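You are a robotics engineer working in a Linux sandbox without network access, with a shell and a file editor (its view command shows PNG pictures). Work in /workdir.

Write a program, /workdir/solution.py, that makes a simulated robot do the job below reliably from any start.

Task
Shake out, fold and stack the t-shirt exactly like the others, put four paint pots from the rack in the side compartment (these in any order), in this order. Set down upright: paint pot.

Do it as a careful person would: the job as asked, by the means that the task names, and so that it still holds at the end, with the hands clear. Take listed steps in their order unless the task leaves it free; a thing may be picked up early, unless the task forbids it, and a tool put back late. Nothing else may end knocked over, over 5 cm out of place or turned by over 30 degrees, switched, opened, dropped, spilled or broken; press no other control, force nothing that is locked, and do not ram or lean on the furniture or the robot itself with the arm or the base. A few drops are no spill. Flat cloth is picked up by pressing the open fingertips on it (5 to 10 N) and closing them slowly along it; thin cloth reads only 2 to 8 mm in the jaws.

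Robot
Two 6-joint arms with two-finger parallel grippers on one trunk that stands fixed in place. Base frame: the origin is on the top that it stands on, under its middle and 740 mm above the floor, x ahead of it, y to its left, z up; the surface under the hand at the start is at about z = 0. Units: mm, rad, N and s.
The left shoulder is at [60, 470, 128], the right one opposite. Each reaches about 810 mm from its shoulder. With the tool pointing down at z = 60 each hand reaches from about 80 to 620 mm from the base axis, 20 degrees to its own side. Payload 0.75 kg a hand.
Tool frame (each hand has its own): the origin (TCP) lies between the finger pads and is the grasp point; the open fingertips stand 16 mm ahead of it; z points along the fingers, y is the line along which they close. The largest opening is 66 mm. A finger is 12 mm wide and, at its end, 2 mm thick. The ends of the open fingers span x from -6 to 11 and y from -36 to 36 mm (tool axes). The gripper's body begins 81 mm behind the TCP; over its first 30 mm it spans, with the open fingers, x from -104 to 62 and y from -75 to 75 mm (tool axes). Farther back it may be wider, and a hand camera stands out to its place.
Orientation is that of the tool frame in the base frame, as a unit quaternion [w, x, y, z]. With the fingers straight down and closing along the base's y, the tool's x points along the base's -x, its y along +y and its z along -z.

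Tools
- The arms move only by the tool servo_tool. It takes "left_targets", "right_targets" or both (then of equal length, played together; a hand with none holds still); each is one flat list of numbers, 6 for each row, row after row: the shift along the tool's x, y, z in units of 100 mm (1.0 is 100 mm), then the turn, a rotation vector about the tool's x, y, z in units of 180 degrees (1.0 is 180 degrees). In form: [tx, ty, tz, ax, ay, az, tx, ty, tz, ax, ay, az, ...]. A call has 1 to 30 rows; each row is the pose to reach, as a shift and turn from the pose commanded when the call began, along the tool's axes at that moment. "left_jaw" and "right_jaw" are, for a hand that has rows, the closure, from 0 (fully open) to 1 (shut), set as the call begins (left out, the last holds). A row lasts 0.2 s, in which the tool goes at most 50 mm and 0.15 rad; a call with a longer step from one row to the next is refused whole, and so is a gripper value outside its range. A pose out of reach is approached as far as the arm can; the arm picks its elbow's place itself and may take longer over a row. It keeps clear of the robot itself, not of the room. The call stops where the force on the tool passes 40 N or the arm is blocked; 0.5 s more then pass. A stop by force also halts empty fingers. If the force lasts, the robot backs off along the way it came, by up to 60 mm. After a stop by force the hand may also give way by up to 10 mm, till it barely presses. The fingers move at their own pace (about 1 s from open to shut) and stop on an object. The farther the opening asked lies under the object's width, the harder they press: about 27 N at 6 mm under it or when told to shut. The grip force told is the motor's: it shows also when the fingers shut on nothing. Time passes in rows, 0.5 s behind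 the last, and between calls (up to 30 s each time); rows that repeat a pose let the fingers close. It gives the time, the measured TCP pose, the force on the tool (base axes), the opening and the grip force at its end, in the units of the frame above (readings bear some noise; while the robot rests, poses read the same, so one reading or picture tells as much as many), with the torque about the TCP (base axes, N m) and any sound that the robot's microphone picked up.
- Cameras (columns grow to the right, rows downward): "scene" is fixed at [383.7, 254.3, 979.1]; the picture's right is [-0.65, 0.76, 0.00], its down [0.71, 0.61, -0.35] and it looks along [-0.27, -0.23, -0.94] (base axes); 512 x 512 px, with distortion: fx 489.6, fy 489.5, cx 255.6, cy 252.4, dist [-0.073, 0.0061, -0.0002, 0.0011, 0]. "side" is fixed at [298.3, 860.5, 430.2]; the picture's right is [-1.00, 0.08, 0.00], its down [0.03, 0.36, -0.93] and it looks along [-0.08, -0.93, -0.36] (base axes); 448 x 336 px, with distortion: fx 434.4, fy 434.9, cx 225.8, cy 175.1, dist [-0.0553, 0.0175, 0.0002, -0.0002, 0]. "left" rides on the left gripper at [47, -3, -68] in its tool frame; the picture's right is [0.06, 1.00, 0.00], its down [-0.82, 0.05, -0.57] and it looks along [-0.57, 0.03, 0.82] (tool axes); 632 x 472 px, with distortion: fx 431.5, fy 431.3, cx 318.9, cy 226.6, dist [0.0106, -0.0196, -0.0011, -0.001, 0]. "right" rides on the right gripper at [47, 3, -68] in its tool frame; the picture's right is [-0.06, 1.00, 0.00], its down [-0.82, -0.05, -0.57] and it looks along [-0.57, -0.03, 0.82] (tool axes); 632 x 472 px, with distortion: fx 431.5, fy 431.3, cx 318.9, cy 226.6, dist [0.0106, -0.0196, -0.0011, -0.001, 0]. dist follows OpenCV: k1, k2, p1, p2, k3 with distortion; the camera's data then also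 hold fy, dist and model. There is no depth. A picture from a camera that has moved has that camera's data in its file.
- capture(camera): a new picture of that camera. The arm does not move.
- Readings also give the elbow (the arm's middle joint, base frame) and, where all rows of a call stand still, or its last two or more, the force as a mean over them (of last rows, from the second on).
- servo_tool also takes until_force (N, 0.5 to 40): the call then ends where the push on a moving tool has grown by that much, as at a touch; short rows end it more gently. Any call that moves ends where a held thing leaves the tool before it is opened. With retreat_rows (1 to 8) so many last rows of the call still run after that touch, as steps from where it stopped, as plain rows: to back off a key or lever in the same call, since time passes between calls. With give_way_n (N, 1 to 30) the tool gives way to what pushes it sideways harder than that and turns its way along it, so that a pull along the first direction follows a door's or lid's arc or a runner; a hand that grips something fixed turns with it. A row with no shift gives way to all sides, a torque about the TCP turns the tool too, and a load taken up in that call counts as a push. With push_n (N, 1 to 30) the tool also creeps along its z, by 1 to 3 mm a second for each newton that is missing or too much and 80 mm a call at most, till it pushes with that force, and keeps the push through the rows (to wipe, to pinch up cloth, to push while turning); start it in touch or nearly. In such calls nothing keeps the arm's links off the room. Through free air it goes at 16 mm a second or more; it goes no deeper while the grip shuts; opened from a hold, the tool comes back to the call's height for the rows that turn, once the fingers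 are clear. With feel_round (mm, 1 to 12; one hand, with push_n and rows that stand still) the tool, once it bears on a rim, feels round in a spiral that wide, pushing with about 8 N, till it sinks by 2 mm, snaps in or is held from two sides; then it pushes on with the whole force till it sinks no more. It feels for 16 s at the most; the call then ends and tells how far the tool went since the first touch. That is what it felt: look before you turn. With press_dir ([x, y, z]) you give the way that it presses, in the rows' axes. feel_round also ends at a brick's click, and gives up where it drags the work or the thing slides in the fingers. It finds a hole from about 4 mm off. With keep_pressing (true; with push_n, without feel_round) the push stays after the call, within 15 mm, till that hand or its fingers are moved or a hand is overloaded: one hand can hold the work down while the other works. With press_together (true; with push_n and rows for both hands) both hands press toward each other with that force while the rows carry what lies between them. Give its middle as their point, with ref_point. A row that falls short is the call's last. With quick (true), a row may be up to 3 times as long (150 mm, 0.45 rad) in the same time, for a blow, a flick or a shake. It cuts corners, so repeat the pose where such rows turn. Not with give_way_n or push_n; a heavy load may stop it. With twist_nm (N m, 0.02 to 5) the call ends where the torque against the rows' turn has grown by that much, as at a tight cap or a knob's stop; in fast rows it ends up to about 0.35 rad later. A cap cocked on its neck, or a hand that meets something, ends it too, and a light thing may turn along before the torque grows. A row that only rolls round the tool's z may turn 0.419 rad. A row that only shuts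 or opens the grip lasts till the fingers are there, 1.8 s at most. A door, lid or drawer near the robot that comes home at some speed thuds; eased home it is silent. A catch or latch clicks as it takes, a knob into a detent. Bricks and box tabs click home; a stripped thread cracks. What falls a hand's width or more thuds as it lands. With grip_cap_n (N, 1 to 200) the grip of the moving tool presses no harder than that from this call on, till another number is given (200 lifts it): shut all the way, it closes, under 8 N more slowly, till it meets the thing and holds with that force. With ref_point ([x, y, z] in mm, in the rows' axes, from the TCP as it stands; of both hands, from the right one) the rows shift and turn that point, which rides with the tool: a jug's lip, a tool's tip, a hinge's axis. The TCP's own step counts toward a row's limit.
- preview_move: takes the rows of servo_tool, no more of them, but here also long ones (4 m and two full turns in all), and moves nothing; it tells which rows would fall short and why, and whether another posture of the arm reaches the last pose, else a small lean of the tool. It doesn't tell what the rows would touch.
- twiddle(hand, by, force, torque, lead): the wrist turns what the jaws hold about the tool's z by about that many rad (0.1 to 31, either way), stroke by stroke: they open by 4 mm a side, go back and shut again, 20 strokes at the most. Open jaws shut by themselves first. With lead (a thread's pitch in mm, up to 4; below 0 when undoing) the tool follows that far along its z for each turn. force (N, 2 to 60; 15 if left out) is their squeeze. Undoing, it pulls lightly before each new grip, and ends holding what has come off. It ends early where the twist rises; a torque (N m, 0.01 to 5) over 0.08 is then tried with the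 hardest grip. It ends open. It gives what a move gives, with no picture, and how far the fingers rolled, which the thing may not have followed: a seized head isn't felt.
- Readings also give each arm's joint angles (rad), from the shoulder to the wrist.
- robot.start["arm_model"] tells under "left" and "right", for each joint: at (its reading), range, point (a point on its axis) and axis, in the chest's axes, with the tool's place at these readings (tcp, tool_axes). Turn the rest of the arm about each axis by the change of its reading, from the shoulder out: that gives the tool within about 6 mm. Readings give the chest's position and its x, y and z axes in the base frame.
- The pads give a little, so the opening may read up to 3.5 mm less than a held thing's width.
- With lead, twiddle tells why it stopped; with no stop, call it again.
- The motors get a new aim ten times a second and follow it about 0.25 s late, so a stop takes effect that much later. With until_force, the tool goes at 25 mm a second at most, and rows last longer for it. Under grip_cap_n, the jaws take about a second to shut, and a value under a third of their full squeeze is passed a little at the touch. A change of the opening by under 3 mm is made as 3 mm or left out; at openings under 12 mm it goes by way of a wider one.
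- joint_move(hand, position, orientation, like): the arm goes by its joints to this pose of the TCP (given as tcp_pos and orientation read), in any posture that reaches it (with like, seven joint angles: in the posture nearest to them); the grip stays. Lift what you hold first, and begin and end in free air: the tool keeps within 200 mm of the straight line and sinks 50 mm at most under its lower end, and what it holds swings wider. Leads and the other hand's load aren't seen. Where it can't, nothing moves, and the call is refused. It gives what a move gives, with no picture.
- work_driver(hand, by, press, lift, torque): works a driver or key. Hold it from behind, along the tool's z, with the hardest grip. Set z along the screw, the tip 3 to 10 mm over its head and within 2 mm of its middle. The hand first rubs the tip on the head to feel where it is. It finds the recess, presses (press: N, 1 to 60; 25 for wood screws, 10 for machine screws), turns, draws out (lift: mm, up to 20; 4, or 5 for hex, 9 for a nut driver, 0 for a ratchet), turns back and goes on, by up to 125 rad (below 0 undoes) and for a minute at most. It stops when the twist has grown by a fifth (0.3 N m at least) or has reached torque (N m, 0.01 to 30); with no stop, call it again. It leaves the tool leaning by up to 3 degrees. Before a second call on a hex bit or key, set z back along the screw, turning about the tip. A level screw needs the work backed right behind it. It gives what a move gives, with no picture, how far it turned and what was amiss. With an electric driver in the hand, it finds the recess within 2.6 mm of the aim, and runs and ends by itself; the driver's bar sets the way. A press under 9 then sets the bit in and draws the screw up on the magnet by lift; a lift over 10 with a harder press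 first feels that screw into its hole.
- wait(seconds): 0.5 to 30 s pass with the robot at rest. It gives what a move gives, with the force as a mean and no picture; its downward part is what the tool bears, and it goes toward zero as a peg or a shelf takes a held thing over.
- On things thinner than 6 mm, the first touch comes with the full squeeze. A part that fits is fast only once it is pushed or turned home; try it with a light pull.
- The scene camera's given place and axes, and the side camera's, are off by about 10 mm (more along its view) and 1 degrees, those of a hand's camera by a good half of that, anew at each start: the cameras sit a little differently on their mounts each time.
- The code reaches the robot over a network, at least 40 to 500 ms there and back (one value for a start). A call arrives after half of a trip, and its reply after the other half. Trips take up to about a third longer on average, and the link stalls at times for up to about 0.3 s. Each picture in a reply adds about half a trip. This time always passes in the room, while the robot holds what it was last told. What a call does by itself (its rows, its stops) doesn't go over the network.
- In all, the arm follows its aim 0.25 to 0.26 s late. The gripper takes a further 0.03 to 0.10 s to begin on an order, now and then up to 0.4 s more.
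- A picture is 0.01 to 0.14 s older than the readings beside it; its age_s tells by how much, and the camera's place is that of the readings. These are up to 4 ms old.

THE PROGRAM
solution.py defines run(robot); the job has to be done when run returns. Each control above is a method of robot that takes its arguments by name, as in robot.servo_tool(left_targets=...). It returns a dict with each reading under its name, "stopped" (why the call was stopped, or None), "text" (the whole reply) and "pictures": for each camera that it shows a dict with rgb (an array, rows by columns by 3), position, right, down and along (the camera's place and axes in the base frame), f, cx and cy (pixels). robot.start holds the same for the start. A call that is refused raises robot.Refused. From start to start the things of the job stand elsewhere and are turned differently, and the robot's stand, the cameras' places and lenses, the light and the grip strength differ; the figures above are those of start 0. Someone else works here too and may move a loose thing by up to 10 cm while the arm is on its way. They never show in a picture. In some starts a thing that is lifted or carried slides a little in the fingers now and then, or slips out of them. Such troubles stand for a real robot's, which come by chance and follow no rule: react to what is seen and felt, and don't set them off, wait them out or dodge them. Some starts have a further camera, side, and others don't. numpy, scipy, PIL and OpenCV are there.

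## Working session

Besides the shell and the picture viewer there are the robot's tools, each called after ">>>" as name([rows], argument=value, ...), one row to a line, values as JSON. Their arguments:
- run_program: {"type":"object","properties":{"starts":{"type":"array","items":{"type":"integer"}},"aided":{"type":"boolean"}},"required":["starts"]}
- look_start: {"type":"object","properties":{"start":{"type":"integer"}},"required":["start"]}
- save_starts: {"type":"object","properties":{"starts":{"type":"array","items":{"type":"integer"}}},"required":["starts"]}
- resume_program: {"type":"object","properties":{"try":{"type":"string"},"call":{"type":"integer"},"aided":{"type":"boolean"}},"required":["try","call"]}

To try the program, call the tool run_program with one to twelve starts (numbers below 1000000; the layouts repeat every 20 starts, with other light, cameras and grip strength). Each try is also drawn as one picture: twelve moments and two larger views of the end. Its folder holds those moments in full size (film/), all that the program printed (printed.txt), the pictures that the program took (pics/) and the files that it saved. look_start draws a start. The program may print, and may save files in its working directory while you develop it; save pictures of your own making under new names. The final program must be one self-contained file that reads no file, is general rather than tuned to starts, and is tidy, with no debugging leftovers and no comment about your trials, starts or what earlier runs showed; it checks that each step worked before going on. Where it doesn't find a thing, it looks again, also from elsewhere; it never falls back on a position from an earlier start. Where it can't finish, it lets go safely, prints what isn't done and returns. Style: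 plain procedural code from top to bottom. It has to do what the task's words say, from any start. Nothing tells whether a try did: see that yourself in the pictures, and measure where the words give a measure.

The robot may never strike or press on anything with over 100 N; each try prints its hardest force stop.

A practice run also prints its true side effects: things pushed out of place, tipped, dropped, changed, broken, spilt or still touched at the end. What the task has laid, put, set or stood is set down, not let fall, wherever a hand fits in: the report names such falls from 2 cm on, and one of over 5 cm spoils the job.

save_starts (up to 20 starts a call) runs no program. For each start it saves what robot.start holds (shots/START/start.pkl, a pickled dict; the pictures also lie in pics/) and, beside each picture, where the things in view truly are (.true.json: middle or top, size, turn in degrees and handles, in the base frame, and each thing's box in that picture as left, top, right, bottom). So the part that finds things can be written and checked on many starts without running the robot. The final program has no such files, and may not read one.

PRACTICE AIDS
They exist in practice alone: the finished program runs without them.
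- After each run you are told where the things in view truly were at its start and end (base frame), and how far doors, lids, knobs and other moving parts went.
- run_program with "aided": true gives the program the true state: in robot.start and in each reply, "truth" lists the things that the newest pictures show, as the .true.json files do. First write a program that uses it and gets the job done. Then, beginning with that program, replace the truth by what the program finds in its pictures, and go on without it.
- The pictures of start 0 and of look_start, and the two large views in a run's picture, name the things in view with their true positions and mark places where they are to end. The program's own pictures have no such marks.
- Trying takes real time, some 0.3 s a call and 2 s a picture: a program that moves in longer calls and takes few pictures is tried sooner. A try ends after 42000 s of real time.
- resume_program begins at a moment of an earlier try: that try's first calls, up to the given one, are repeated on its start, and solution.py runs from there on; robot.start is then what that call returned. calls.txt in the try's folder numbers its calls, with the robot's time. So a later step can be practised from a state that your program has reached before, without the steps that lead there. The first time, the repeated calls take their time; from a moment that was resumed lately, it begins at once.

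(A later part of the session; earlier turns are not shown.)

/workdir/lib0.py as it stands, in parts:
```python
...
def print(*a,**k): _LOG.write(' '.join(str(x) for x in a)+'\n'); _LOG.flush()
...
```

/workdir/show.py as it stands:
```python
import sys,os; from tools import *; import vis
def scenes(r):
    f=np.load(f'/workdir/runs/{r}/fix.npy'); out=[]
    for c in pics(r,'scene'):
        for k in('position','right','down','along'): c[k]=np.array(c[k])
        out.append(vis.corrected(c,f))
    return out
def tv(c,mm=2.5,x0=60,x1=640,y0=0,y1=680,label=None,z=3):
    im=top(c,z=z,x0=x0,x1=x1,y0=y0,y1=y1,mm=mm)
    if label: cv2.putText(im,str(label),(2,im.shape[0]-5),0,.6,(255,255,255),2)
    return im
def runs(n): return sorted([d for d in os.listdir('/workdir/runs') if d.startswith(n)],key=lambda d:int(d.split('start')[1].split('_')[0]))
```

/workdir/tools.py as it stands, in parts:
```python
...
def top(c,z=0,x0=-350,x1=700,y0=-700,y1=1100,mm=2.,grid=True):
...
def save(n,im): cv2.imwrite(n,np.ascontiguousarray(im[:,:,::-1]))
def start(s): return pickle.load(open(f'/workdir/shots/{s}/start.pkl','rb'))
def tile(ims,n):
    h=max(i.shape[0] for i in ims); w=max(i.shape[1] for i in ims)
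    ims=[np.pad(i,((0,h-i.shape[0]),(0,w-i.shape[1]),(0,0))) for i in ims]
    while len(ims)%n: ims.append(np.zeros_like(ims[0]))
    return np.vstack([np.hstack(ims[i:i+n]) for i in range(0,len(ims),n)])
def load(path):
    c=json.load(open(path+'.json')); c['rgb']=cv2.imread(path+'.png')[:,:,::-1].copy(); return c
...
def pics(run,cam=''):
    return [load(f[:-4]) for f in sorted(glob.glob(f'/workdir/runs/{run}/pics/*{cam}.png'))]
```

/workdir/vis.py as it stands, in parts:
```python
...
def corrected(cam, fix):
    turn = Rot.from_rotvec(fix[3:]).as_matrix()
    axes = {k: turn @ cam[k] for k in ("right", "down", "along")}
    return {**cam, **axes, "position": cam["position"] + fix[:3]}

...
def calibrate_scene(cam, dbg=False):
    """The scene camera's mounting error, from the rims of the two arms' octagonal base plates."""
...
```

```bash
cd /workdir; cut -c1-190 runs/008_start0/log.txt; grep -v "^#[0-9]*\[" runs/009_start0/log.txt | cut -c1-190 | tail -22; ls runs/008_start0/pics | grep png | tr '\n' ' '; python - <<'E'
from show import *
sc=scenes('008_start0')[1:]
save('v/a.png',tile([top(c,z=3,x0=0,x1=620,y0=-340,y1=640,mm=2.6,grid=False) for c in sc],4))
E
```

```text
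['stopped', 'text', 'clock', 'left_tcp_pos', 'left_orientation', 'left_contact_force', 'left_moment', 'left_gripper_width', 'left_grasp_force', 'left_joint angles', 'left_elbow', 'right_tcp_
Fri Jan  1 17:37:38 2027
#1[1s] jump t=131.1  | l [401 658 342] e=[ 1 -2  2] a=1 F=[-10  -5  -8] w=65.8 | r [ 278 -429  276] e=[0 0 0] a=0 F=[-4  0 -6] w=65.6 [-0.504, 0.22, 0.0, 0.888, 0.0, 2.044, -2.367]
#2[0s] jump t=131.9  | l [401 658 342] e=[ 1 -2  2] a=1 F=[-8 -5 -8] w=65.8 | r [ 278 -429  276] e=[-2  1 -4] a=1 F=[-3  1 -5] w=65.6 [0.185, -0.428, 0.0, 1.831, 0.002, 1.759, -0.162]
#3 cap scene TRUE [[539, 522, 2], [199, 567, 2], [36, 238, 12], [562, 133, 4]] [275, 100, 2] 0.97 18.0
fold 1 [522.40635474 511.19949366] [497.69775155 132.81192548] 744.9574076497005 lateral 156.9768355847573 211.09042580866262
#4[4s] t=138.6  | l [522 515  49] e=[-1  1  8] a=1 F=[0 0 2] w=37.8 | r [491 119  51] e=[ 0 -5  8] a=2 F=[-1 -2  3] w=37.6
#5[5s] t=139.5  | l [522 514  18] e=[-2  2 10] a=0 F=[0 1 6] w=37.8 | r [493 123  21] e=[ 2 -6 14] a=1 F=[-11 -15   7] w=37.6
   pinch miss ('right', [2.0, -1.2, 0.0], 3.8) ('left', [-0.5, 0.7, -0.5], 3.6)
#6[5s] t=140.3  | l [523 514  18] e=[-1  2 12] a=0 F=[0 0 9] w=38.0 | r [494 124  21] e=[ 3 -4 19] a=1 F=[-13 -19   8] w=37.6
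   pinch miss ('right', [3.0, 0.5, -0.1], 4.7) ('left', [0.3, 0.8, -0.5], 6.3)
#7[12s] t=141.7  | l [523 514  18] e=[-1  2 12] a=0 F=[-2  0  8] w=3.2 | r [488 131  22] e=[-3  2 20] a=0 F=[-2 -1  7] w=2.2
#8 cap scene TRUE [[527, 524, 2], [210, 577, 8], [42, 242, 12], [551, 135, 23]] [285, 97, 2] 0.96 27.0
#9[21s] t=144.4  | l [438 526  37] e=[-2 -2  1] a=1 F=[5 0 0] w=3.0 | r [311 169  46] e=[ 1 -4 10] a=1 F=[-2 -8  1] w=2.2
#10 cap scene TRUE [[441, 536, 20], [210, 577, 8], [42, 242, 12], [366, 157, 34]] [280, 95, 2] 0.74 41.0
#11 cap left TRUE [[441, 536, 20], [210, 577, 8], [42, 242, 12], [366, 157, 34]] [280, 95, 2] 0.74 40.0
#12 cap side TRUE [[441, 536, 20], [210, 577, 8], [42, 242, 12], [366, 157, 35]] [280, 95, 2] 0.74 40.0
#13[13s] t=146.5  | l [438 526  37] e=[-3 -2  1] a=1 F=[-1 -1  0] w=42.0 | r [311 168  40] e=[ 1 -4  4] a=2 F=[ 4 12  1] w=42.2
#14[7s] t=148.0  | l [437 527 174] e=[-3 -1 -7] a=3 F=[ 0  0 -5] w=42.0 | r [304 154 164] e=[  1  -1 -11] a=3 F=[ 7 18  1] w=42.2
#15[3s] t=153.3  | l [401 659 342] e=[ 1 -1  2] a=1 F=[-10  -5  -8] w=66.0 | r [ 282 -429  279] e=[ 2  1 -1] a=1 F=[6 3 3] w=66.0
#16 cap scene TRUE [[433, 537, 14], [210, 577, 8], [42, 242, 12], [366, 151, 27]] [280, 95, 2] 0.75 34.0
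#17 cap left TRUE [[433, 537, 14], [210, 577, 8], [42, 242, 12], [366, 151, 27]] [280, 95, 2] 0.75 34.0
fold -1 [220.80050634 560.40635474] [ 61.83027549 243.93911679] 713.9414628591601 lateral 148.28382564472128 238.33796598410495
#18[4s] t=160.3  | l [221 562  43] e=[ 0 -1  2] a=1 F=[1 0 3] w=38.0 | r [ 65 232  55] e=[ 4 -3 11] a=1 F=[ 0 -4  2] w=38.0
#19[3s] t=161.3  | l [221 563  20] e=[-1 -1  2] a=0 F=[0 0 3] w=38.0 | r [ 62 234  20] e=[ 4 -4 14] a=1 F=[  1 -22   5] w=38.0
   pinch miss ('right', [0.7, -1.3, -2.1], 2.5) ('left', [-0.6, 0.1, 0.6], -0.5)
#20[7s] t=162.1  | l [221 563  18] e=[ 0 -1  2] a=0 F=[-2 -2 11] w=37.8 | r [ 63 238  20] e=[ 4 -1 22] a=0 F=[  0 -18   7] w=37.8
   pinch miss ('right', [0.8, 1.9, -2.1], 5.3) ('left', [0.1, 0.3, -1.2], 7.6)
#21[62s] t=167.6  | l [224 564  18] e=[2 0 3] a=0 F=[ 1 -2  9] w=3.0 | r [ 65 239  19] e=[ 7  1 21] a=1 F=[ 1 -7  5] w=3.2
#22 cap scene TRUE [[418, 546, 19], [225, 578, 12], [58, 237, 1], [358, 157, 27]] [271, 100, 2] 0.75 34.0
#23[24s] t=170.9  | l [280 546  36] e=[-6 -1  0] a=1 F=[-5  0  0] w=2.8 | r [298 190  45] e=[-5 -3  9] a=2 F=[ -3 -10   1] w=3.2
#24 cap scene TRUE [[414, 547, 19], [282, 559, 29], [293, 186, 25], [358, 156, 26]] [272, 100, 2] 0.55 40.0
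#25 cap left TRUE [[414, 547, 19], [282, 559, 29], [293, 186, 25], [358, 156, 26]] [272, 100, 2] 0.55 40.0
#26 cap side TRUE [[414, 547, 19], [282, 559, 29], [293, 186, 25], [358, 156, 26]] [272, 100, 2] 0.55 40.0
#27[66s] t=177.2  | l [281 545  36] e=[-5 -1  0] a=1 F=[ 0 -1  0] w=41.8 | r [299 190  42] e=[-4 -3  5] a=2 F=[0 0 1] w=42.2
#28[12s] t=178.6  | l [282 546 175] e=[-4  0 -6] a=1 F=[ 0  0 -4] w=41.8 | r [293 173 165] e=[-3  1 -8] a=3 F=[ 6 19  1] w=42.2
#29[4s] t=183.9  | l [401 659 342] e=[ 1 -1  2] a=1 F=[-9 -6 -9] w=66.0 | r [ 281 -428  278] e=[ 1  2 -2] a=1 F=[4 2 1] w=66.0
#30 cap scene TRUE [[414, 547, 19], [290, 562, 21], [285, 188, 24], [358, 155, 25]] [272, 100, 2] 0.55 35.0
#31 cap left TRUE [[414, 547, 19], [290, 562, 21], [285, 188, 24], [358, 155, 25]] [272, 100, 2] 0.55 35.0
#32 cap scene TRUE [[414, 547, 19], [290, 562, 21], [285, 188, 24], [358, 155, 25]] [272, 100, 2] 0.55 35.0
band -107.462506850829 94.52919215082856
#33[3s] t=189.1  | l [356 103  55] e=[0 3 9] a=1 F=[1 0 2] w=49.8 | r [183 130  56] e=[-5 -2 10] a=1 F=[ -2 -13   0] w=50.0
#34[7s] t=190.0  | l [357 102  22] e=[ 2  3 10] a=1 F=[ 4 -1  7] w=50.0 | r [189 130  20] e=[-5 -4 12] a=2 F=[ -3 -18   4] w=50.4
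   pinch miss ('left', [1.6, 0.9, -1.4], 5.4) ('right', [0.7, -2.2, -2.7], 4.1)
#35[62s] t=195.6  | l [357 102  22] e=[1 3 9] a=1 F=[-3  4  5] w=5.6 | r [191 133  20] e=[-3 -2 11] a=1 F=[-1 -9  2] w=3.2
#36 cap side TRUE [[411, 538, 19], [291, 553, 20], [282, 175, 23], [358, 143, 23]] [269, 93, 4] 0.55 34.0
#37 cap scene TRUE [[411, 538, 19], [291, 553, 20], [282, 176, 23], [358, 143, 23]] [269, 93, 4] 0.55 34.0
#38[36s] t=199.9  | l [358  74 546] e=[ 8 -5 -4] a=3 F=[ 0  0 -2] w=2.8 | r [195 131 542] e=[ 7 15 -8] a=3 F=[ 1 11  4] w=3.0
#39 cap side TRUE [[402, 76, 92], [241, 191, 107], [316, 123, 426], [413, 87, 392]] [283, 96, 550] 0.09 551.0
#40[35s] t=204.6  | l [ 256 -105  555] e=[ 4 -6  5] a=2 F=[-4 11 -9] w=2.8 | r [ 256 -262  550] e=[4 3 0] a=1 F=[ 4  5 13] w=2.8
#41 cap side TRUE [[241, -147, 116], [224, -217, 83], [248, -313, 404], [217, -80, 418]] [256, -192, 541] 0.08 567.0
#42 cap scene TRUE [[246, -138, 116], [228, -200, 84], [242, -312, 404], [218, -78, 418]] [254, -192, 540] 0.08 567.0
#43[22s] t=208.1  | l [ 490 -101  278] e=[ 0 -2  3] a=2 F=[-5  5  0] w=2.8 | r [ 488 -264  278] e=[-2  1  3] a=2 F=[-15  -3  -8] w=2.8
#44 cap side TRUE [[234, -136, 26], [222, -200, 36], [444, -295, 132], [448, -75, 137]] [507, -194, 267] 0.31 287.0
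#45 cap scene TRUE [[234, -136, 26], [222, -200, 36], [439, -294, 133], [448, -76, 137]] [505, -194, 268] 0.31 286.0
#46[27s] t=211.2  | l [286 -96  89] e=[ 2  3 11] a=1 F=[ 3 -3  3] w=2.8 | r [ 286 -267   84] e=[ 1 -2  6] a=1 F=[1 0 4] w=2.8
#47 cap side TRUE [[229, -138, 33], [223, -200, 37], [344, -289, 51], [360, -85, 54]] [297, -187, 84] 0.26 96.0
#48 cap scene TRUE [[229, -138, 33], [223, -200, 36], [344, -289, 51], [360, -85, 54]] [297, -187, 84] 0.26 96.0
#49[20s] t=213.2  | l [287 -96  88] e=[ 2  3 10] a=1 F=[ 1 -4  1] w=41.8 | r [ 285 -266   82] e=[ 0 -1  4] a=1 F=[1 0 5] w=41.6
#50[12s] t=214.5  | l [283 -90 211] e=[ -2  -2 -10] a=4 F=[ 0 -1 -5] w=41.8 | r [ 282 -278  214] e=[-3 -1 -7] a=2 F=[-1  1 -5] w=41.8
#51[4s] t=218.3  | l [400 659 340] e=[ 0 -1  0] a=1 F=[-9 -6 -8] w=65.8 | r [ 278 -428  276] e=[-2  2 -4] a=1 F=[-5  0 -6] w=65.8
#52 cap scene TRUE [[232, -137, 28], [223, -201, 35], [345, -289, 51], [361, -85, 55]] [262, -185, 63] 0.26 101.0
#53 cap left TRUE [[232, -137, 28], [223, -201, 35], [345, -289, 51], [361, -85, 55]] [262, -185, 63] 0.26 101.0
#54 cap side TRUE [[232, -137, 28], [223, -201, 35], [345, -289, 51], [361, -85, 55]] [262, -185, 63] 0.26 101.0
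Fri Jan  1 17:46:10 2027
#23 cap scene TRUE [[417, 550, 20], [282, 559, 31], [296, 189, 24], [349, 152, 14]] [271, 101, 2] 0.55 43.0
#24 cap left TRUE [[417, 550, 20], [282, 559, 31], [296, 189, 23], [349, 152, 14]] [271, 101, 2] 0.55 43.0
#25 cap side TRUE [[417, 550, 20], [282, 559, 31], [296, 189, 23], [349, 152, 14]] [271, 101, 2] 0.55 43.0
#29 cap scene TRUE [[417, 550, 20], [305, 561, 20], [280, 191, 18], [349, 151, 14]] [271, 101, 2] 0.55 38.0
#30 cap left TRUE [[417, 550, 20], [305, 561, 20], [280, 191, 18], [349, 151, 14]] [271, 101, 2] 0.55 38.0
#31 cap scene TRUE [[417, 550, 20], [305, 561, 20], [280, 191, 18], [349, 151, 14]] [271, 101, 2] 0.55 38.0
band -102.30766971206097 94.94298778792866
   pinch miss ('left', [1.1, 0.3, -1.0], 3.0) ('right', [0.6, -2.7, -5.3], 1.5)
   pinch miss ('left', [1.4, 0.0, -1.6], 8.9) ('right', [1.6, 1.8, -5.3], 5.8)
#36 cap side TRUE [[418, 549, 20], [305, 561, 20], [277, 187, 16], [353, 148, 22]] [264, 111, 2] 0.54 35.0
#37 cap scene TRUE [[418, 549, 20], [305, 561, 20], [277, 187, 16], [353, 148, 22]] [264, 111, 2] 0.54 35.0
#39 cap side TRUE [[391, 159, 121], [259, 204, 133], [334, 164, 466], [417, 126, 450]] [282, 109, 532] 0.1 570.0
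#41 cap side TRUE [[214, -178, 125], [228, -268, 95], [209, -206, 405], [203, -90, 436]] [286, -196, 549] 0.1 572.0
#42 cap scene TRUE [[206, -181, 126], [228, -265, 95], [210, -199, 406], [200, -90, 437]] [286, -196, 550] 0.11 572.0
#44 cap side TRUE [[194, -119, 30], [227, -266, 22], [416, -205, 137], [420, -76, 149]] [511, -200, 260] 0.36 281.0
#45 cap scene TRUE [[194, -119, 30], [226, -266, 22], [416, -205, 137], [421, -75, 149]] [511, -201, 260] 0.36 281.0
#47 cap side TRUE [[195, -118, 28], [227, -267, 21], [327, -228, 49], [323, -65, 60]] [317, -197, 70] 0.29 91.0
#48 cap scene TRUE [[195, -118, 27], [227, -267, 21], [327, -228, 49], [323, -65, 60]] [317, -197, 70] 0.29 91.0
#52 cap scene TRUE [[195, -117, 28], [227, -267, 21], [327, -228, 50], [324, -64, 60]] [320, -198, 67] 0.29 99.0
#53 cap left TRUE [[195, -117, 28], [227, -267, 21], [327, -228, 50], [324, -64, 60]] [320, -198, 67] 0.29 99.0
#54 cap side TRUE [[195, -117, 28], [227, -267, 21], [327, -228, 50], [324, -64, 60]] [320, -198, 67] 0.29 99.0
Fri Jan  1 17:53:04 2027
093_left.png 096_scene.png 102_scene.png 104_scene.png 105_left.png 106_side.png 111_scene.png 112_left.png 118_scene.png 120_scene.png 121_left.png 122_side.png 127_scene.png 128_left.png 129_scene.png 134_side.png 135_scene.png 137_side.png 139_side.png 140_scene.png 142_side.png 143_scene.png 145_side.png 146_scene.png 150_scene.png 151_left.png 152_side.png 
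```

View /workdir/v/a.png

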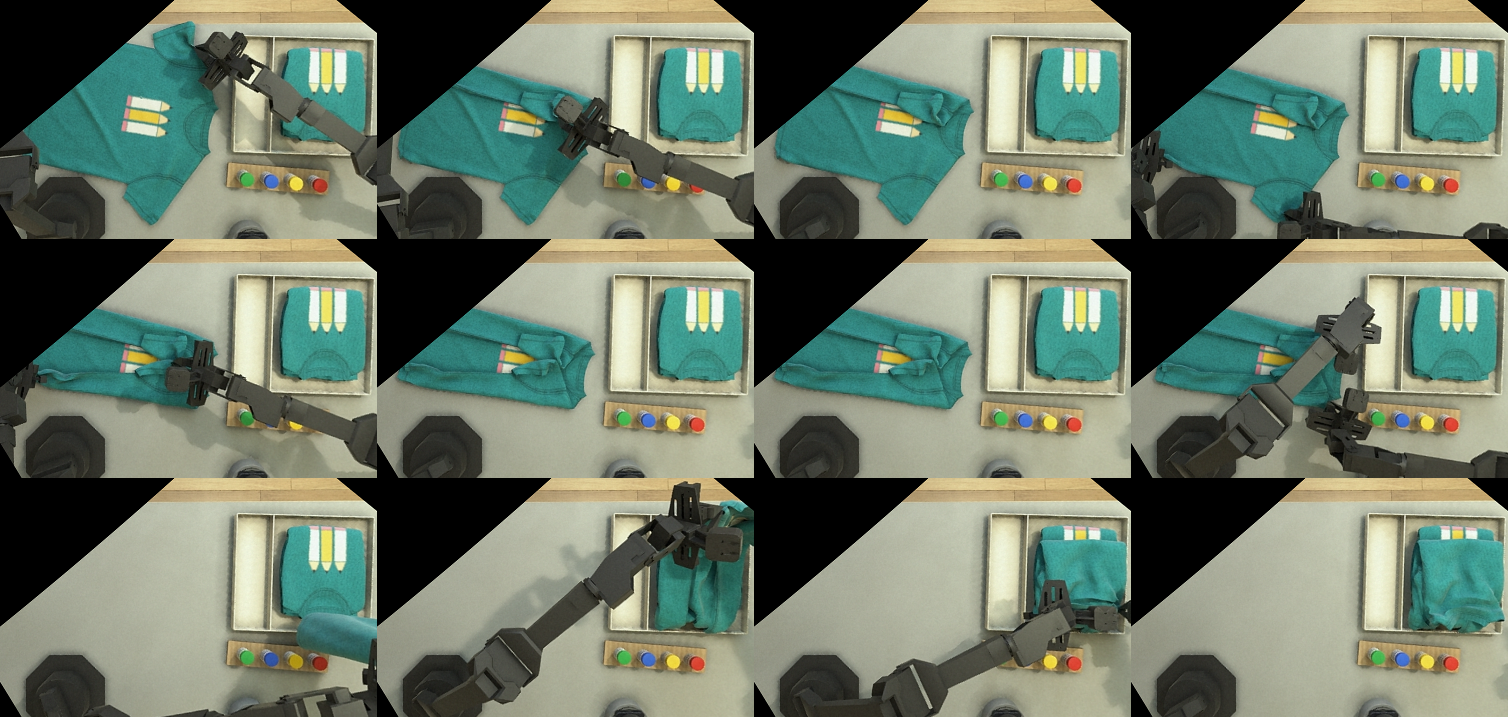

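```bash
cd /workdir && python - <<'E'
from show import *
ims=[]
for r in('008_start0','009_start0'):
    s=pics(r,'side')[-6:]
    ims+=[cv2.resize(c['rgb'][0:300,90:380],None,fx=1.25,fy=1.25,interpolation=cv2.INTER_CUBIC) for c in s[1:5]]
row=[]
for r in('008_start0','009_start0'):
    row+=[top(scenes(r)[-1],z=55,x0=170,x1=545,y0=-365,y1=-3,mm=1,grid=False)]
    row+=[cv2.resize(pics(r,'left')[-1]['rgb'][0:150,200:345],(362,375),interpolation=cv2.INTER_CUBIC)]
save('v/a.png',tile(ims+row,4))
E
```

```text
(no output)
```

View /workdir/v/a.png

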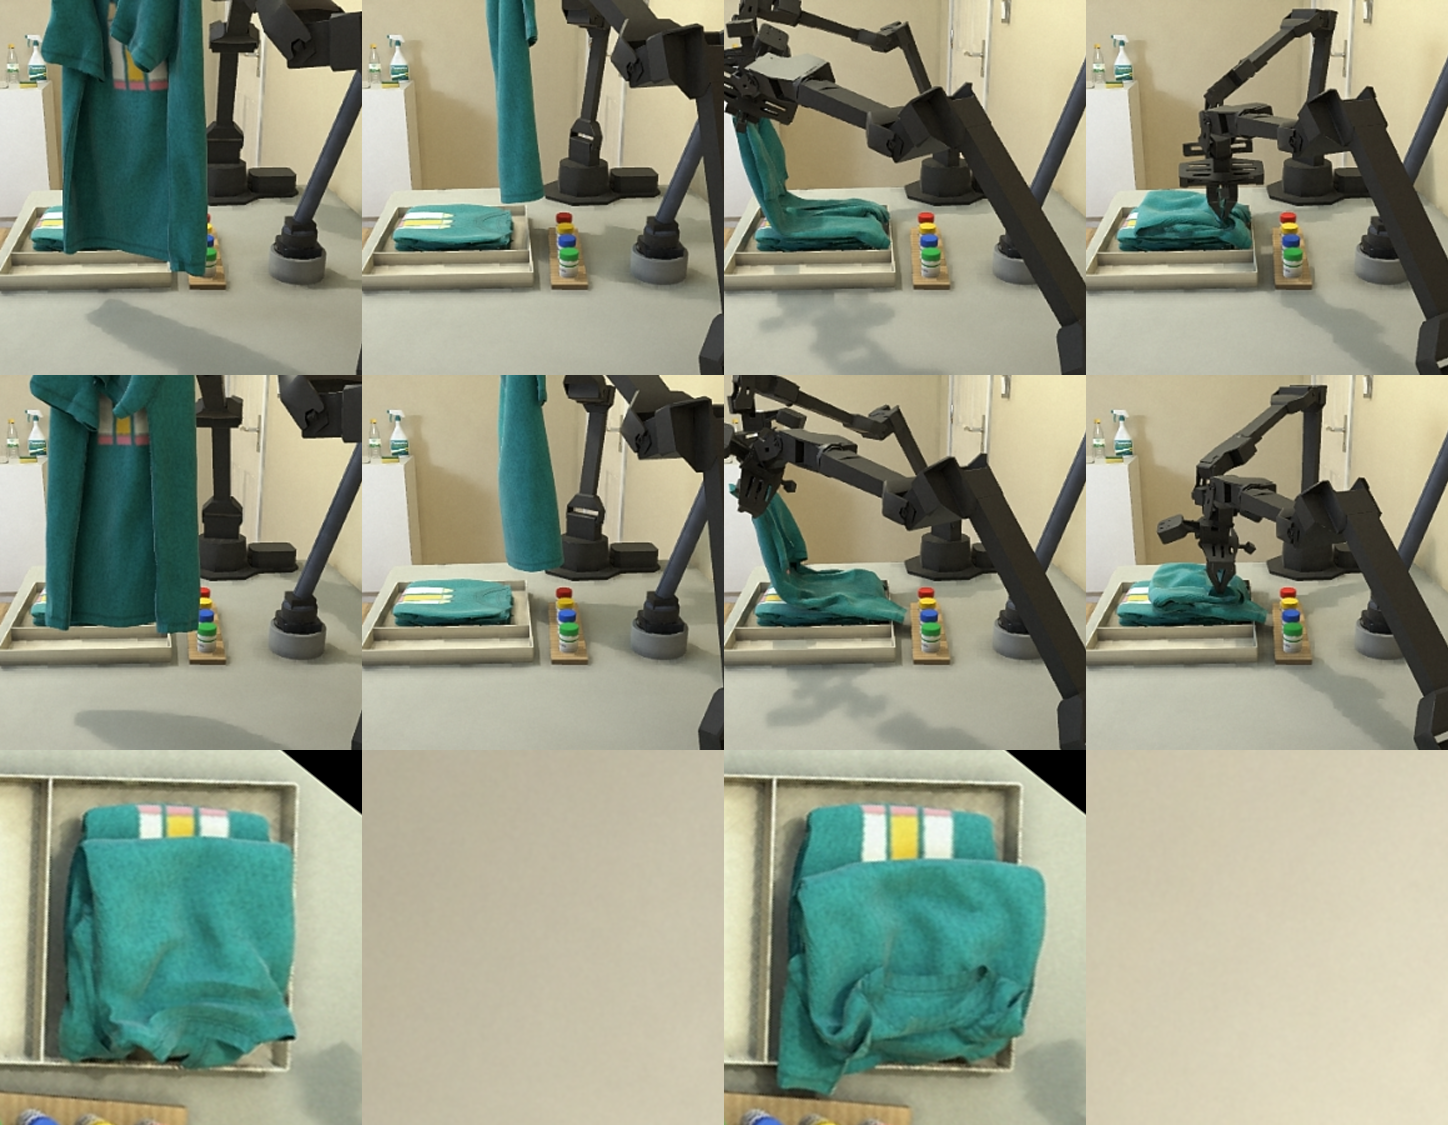

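```bash
cd /workdir && tail -1 runs/008_start0/truth.jsonl | python -c "
import json,sys
for x in json.loads(sys.stdin.read())[1]:
    if 'shirt' in x['name'] or 'box' in x['name'] or 'compart' in x['name']: print(x)"; python - <<'E'
from show import *
r='008_start0'
s=pics(r,'side'); sc=scenes(r)
ims=[cv2.resize(s[-1]['rgb'][130:230,100:280],None,fx=4,fy=4,interpolation=cv2.INTER_CUBIC), cv2.resize(s[0]['rgb'][130:230,100:280],None,fx=4,fy=4,interpolation=cv2.INTER_CUBIC)]
ims+=[top(sc[0+6],z=10,x0=140,x1=540,y0=20,y1=740,mm=1,grid=False), cv2.resize(pics(r,'left')[-2]['rgb'],(535,400))]
save('v/a.png',tile(ims,2))
E
```

```text
{'name': 'teal t-shirt', 'centre': [348.0, -179.0, 59.0], 'corners': [[448.0, -82.0, 54.0], [235.0, -76.0, 25.0], [257.0, -279.0, 70.0], [447.0, -281.0, 64.0]], 'top_z': 101.0, 'own_corners': [[232.0, -137.0, 28.0], [223.0, -201.0, 35.0], [345.0, -289.0, 51.0], [361.0, -85.0, 55.0]], 'lies_open': 0.26, 'neck': [262.0, -185.0, 63.0]}
{'name': 'side compartment', 'top': [376.0, -11.0, 4.0], 'size': [88.0, 289.0], 'yaw': 88.0}
{'name': 'folded t-shirt', 'centre': [374.0, -183.0, 35.0], 'size': [215.0, 244.0, 21.0], 'yaw': 89.0, 'tilt': 0, 'foot_top_z': [25.0, 45.0]}
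{'name': 'folded t-shirt', 'centre': [368.0, -183.0, 14.0], 'size': [215.0, 244.0, 21.0], 'yaw': 87.0, 'tilt': 0, 'foot_top_z': [2.0, 26.0]}
{'name': 'gift box', 'centre': [372.0, -136.0, 15.0], 'size': [345.0, 295.0, 30.0], 'yaw': 88.0, 'tilt': 0, 'foot_top_z': [0.0, 30.0]}
```

View /workdir/v/a.png

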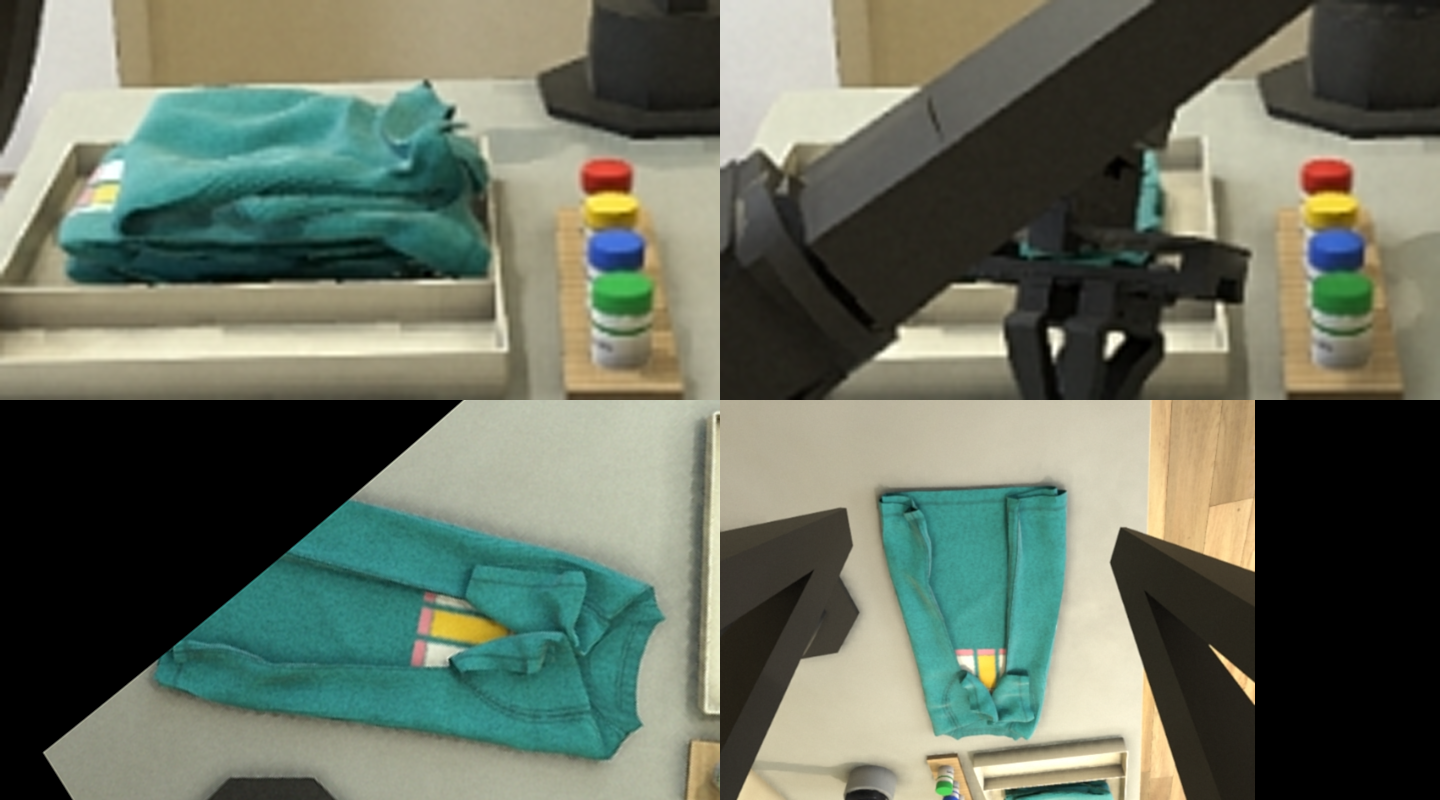

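```bash
cd /workdir
ls shots | tr '\n' ' '; python - <<'E'
from tools import *; import vis
ims=[]
for s in range(20):
    st=start(s); c=st['pictures']['scene']; c=vis.corrected(c,vis.calibrate_scene(c))
    ims.append(top(c,z=0,x0=-20,x1=640,y0=-400,y1=700,mm=3.8,grid=False)); cv2.line(ims[-1],(0,21),(60,21),(255,0,0))
    print(s,np.int32(c['position']),end='; ')
save('v/a.png',tile(ims,5))
E
```

```text
0 1 10 11 12 13 14 15 16 17 18 19 2 3 4 5 6 7 8 9 0 [378 267 983]; 1 [ 246  187 1010]; 2 [171 328 990]; 3 [ 56 205 992]; 4 [218 306 975]; 5 [ -22  -21 1341]; 6 [442 262 973]; 7 [ 253  165 1014]; 8 [ 148   49 1028]; 9 [313 115 992]; 10 [ 188  317 1341]; 11 [ 298  364 1338]; 12 [  7 215 967]; 13 [531 145 946]; 14 [ 274   87 1017]; 15 [  77   33 1031]; 16 [428 273 950]; 17 [303 343 951]; 18 [  13  508 1285]; 19 [ 307  407 1299]; 
```

View /workdir/v/a.png

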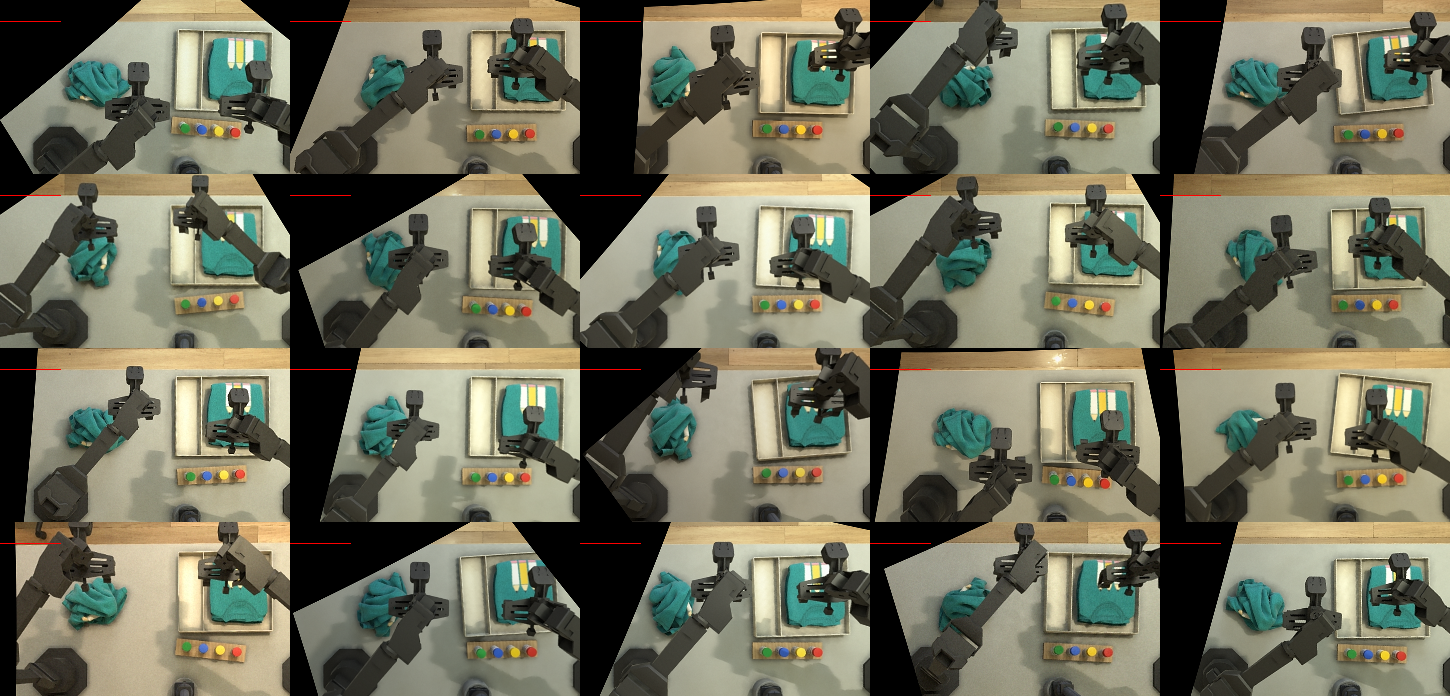

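```bash
cd /workdir && cat > data.py <<'E'
import json,glob,os,numpy as np,tools
def arr(c):
    for k in('position','right','down','along'): c[k]=np.array(c[k],float)
    return c
def shots(run):
    """[(camera, picture, truth)] in order of capture"""
    fs=[f for f in sorted(glob.glob(f'/workdir/runs/{run}/pics/*.png'))]
    T=[json.loads(l) for l in open(f'/workdir/runs/{run}/truth.jsonl')]
    fs=fs[len(fs)-len(T):]
    return [(t[0],f[:-4],t[1]) for f,t in zip(fs,T)]
def get(f): return arr(tools.load(f))
def pairs(run):
    S=shots(run); return [(a[1],b[1],a[2]) for a,b in zip(S,S[1:]) if a[0]=='scene' and b[0]=='left' and abs(json.load(open(b[1]+'.json'))['position'][1]-690)<60]
def tee(T): 
    t=[x for x in T or [] if 'own_corners' in x]; return t[0] if t else None
E
python - <<'E'
from data import *; from tools import *
ims=[]
for s,k in((0,2),(2,6),(3,2),(4,2),(7,3),(10,5)):
    p=pairs(f'007_start{s}')[k]; c=get(p[1]); ims.append(cv2.resize(c['rgb'],(474,354)))
print(c['position'],c['along'],c['down'])
save('v/a.png',tile(ims,3))
E
```

```text
[412.4 706.7 410.3] [-0.1361 -0.5696 -0.8106] [-0.1713 -0.7923  0.5856]
```

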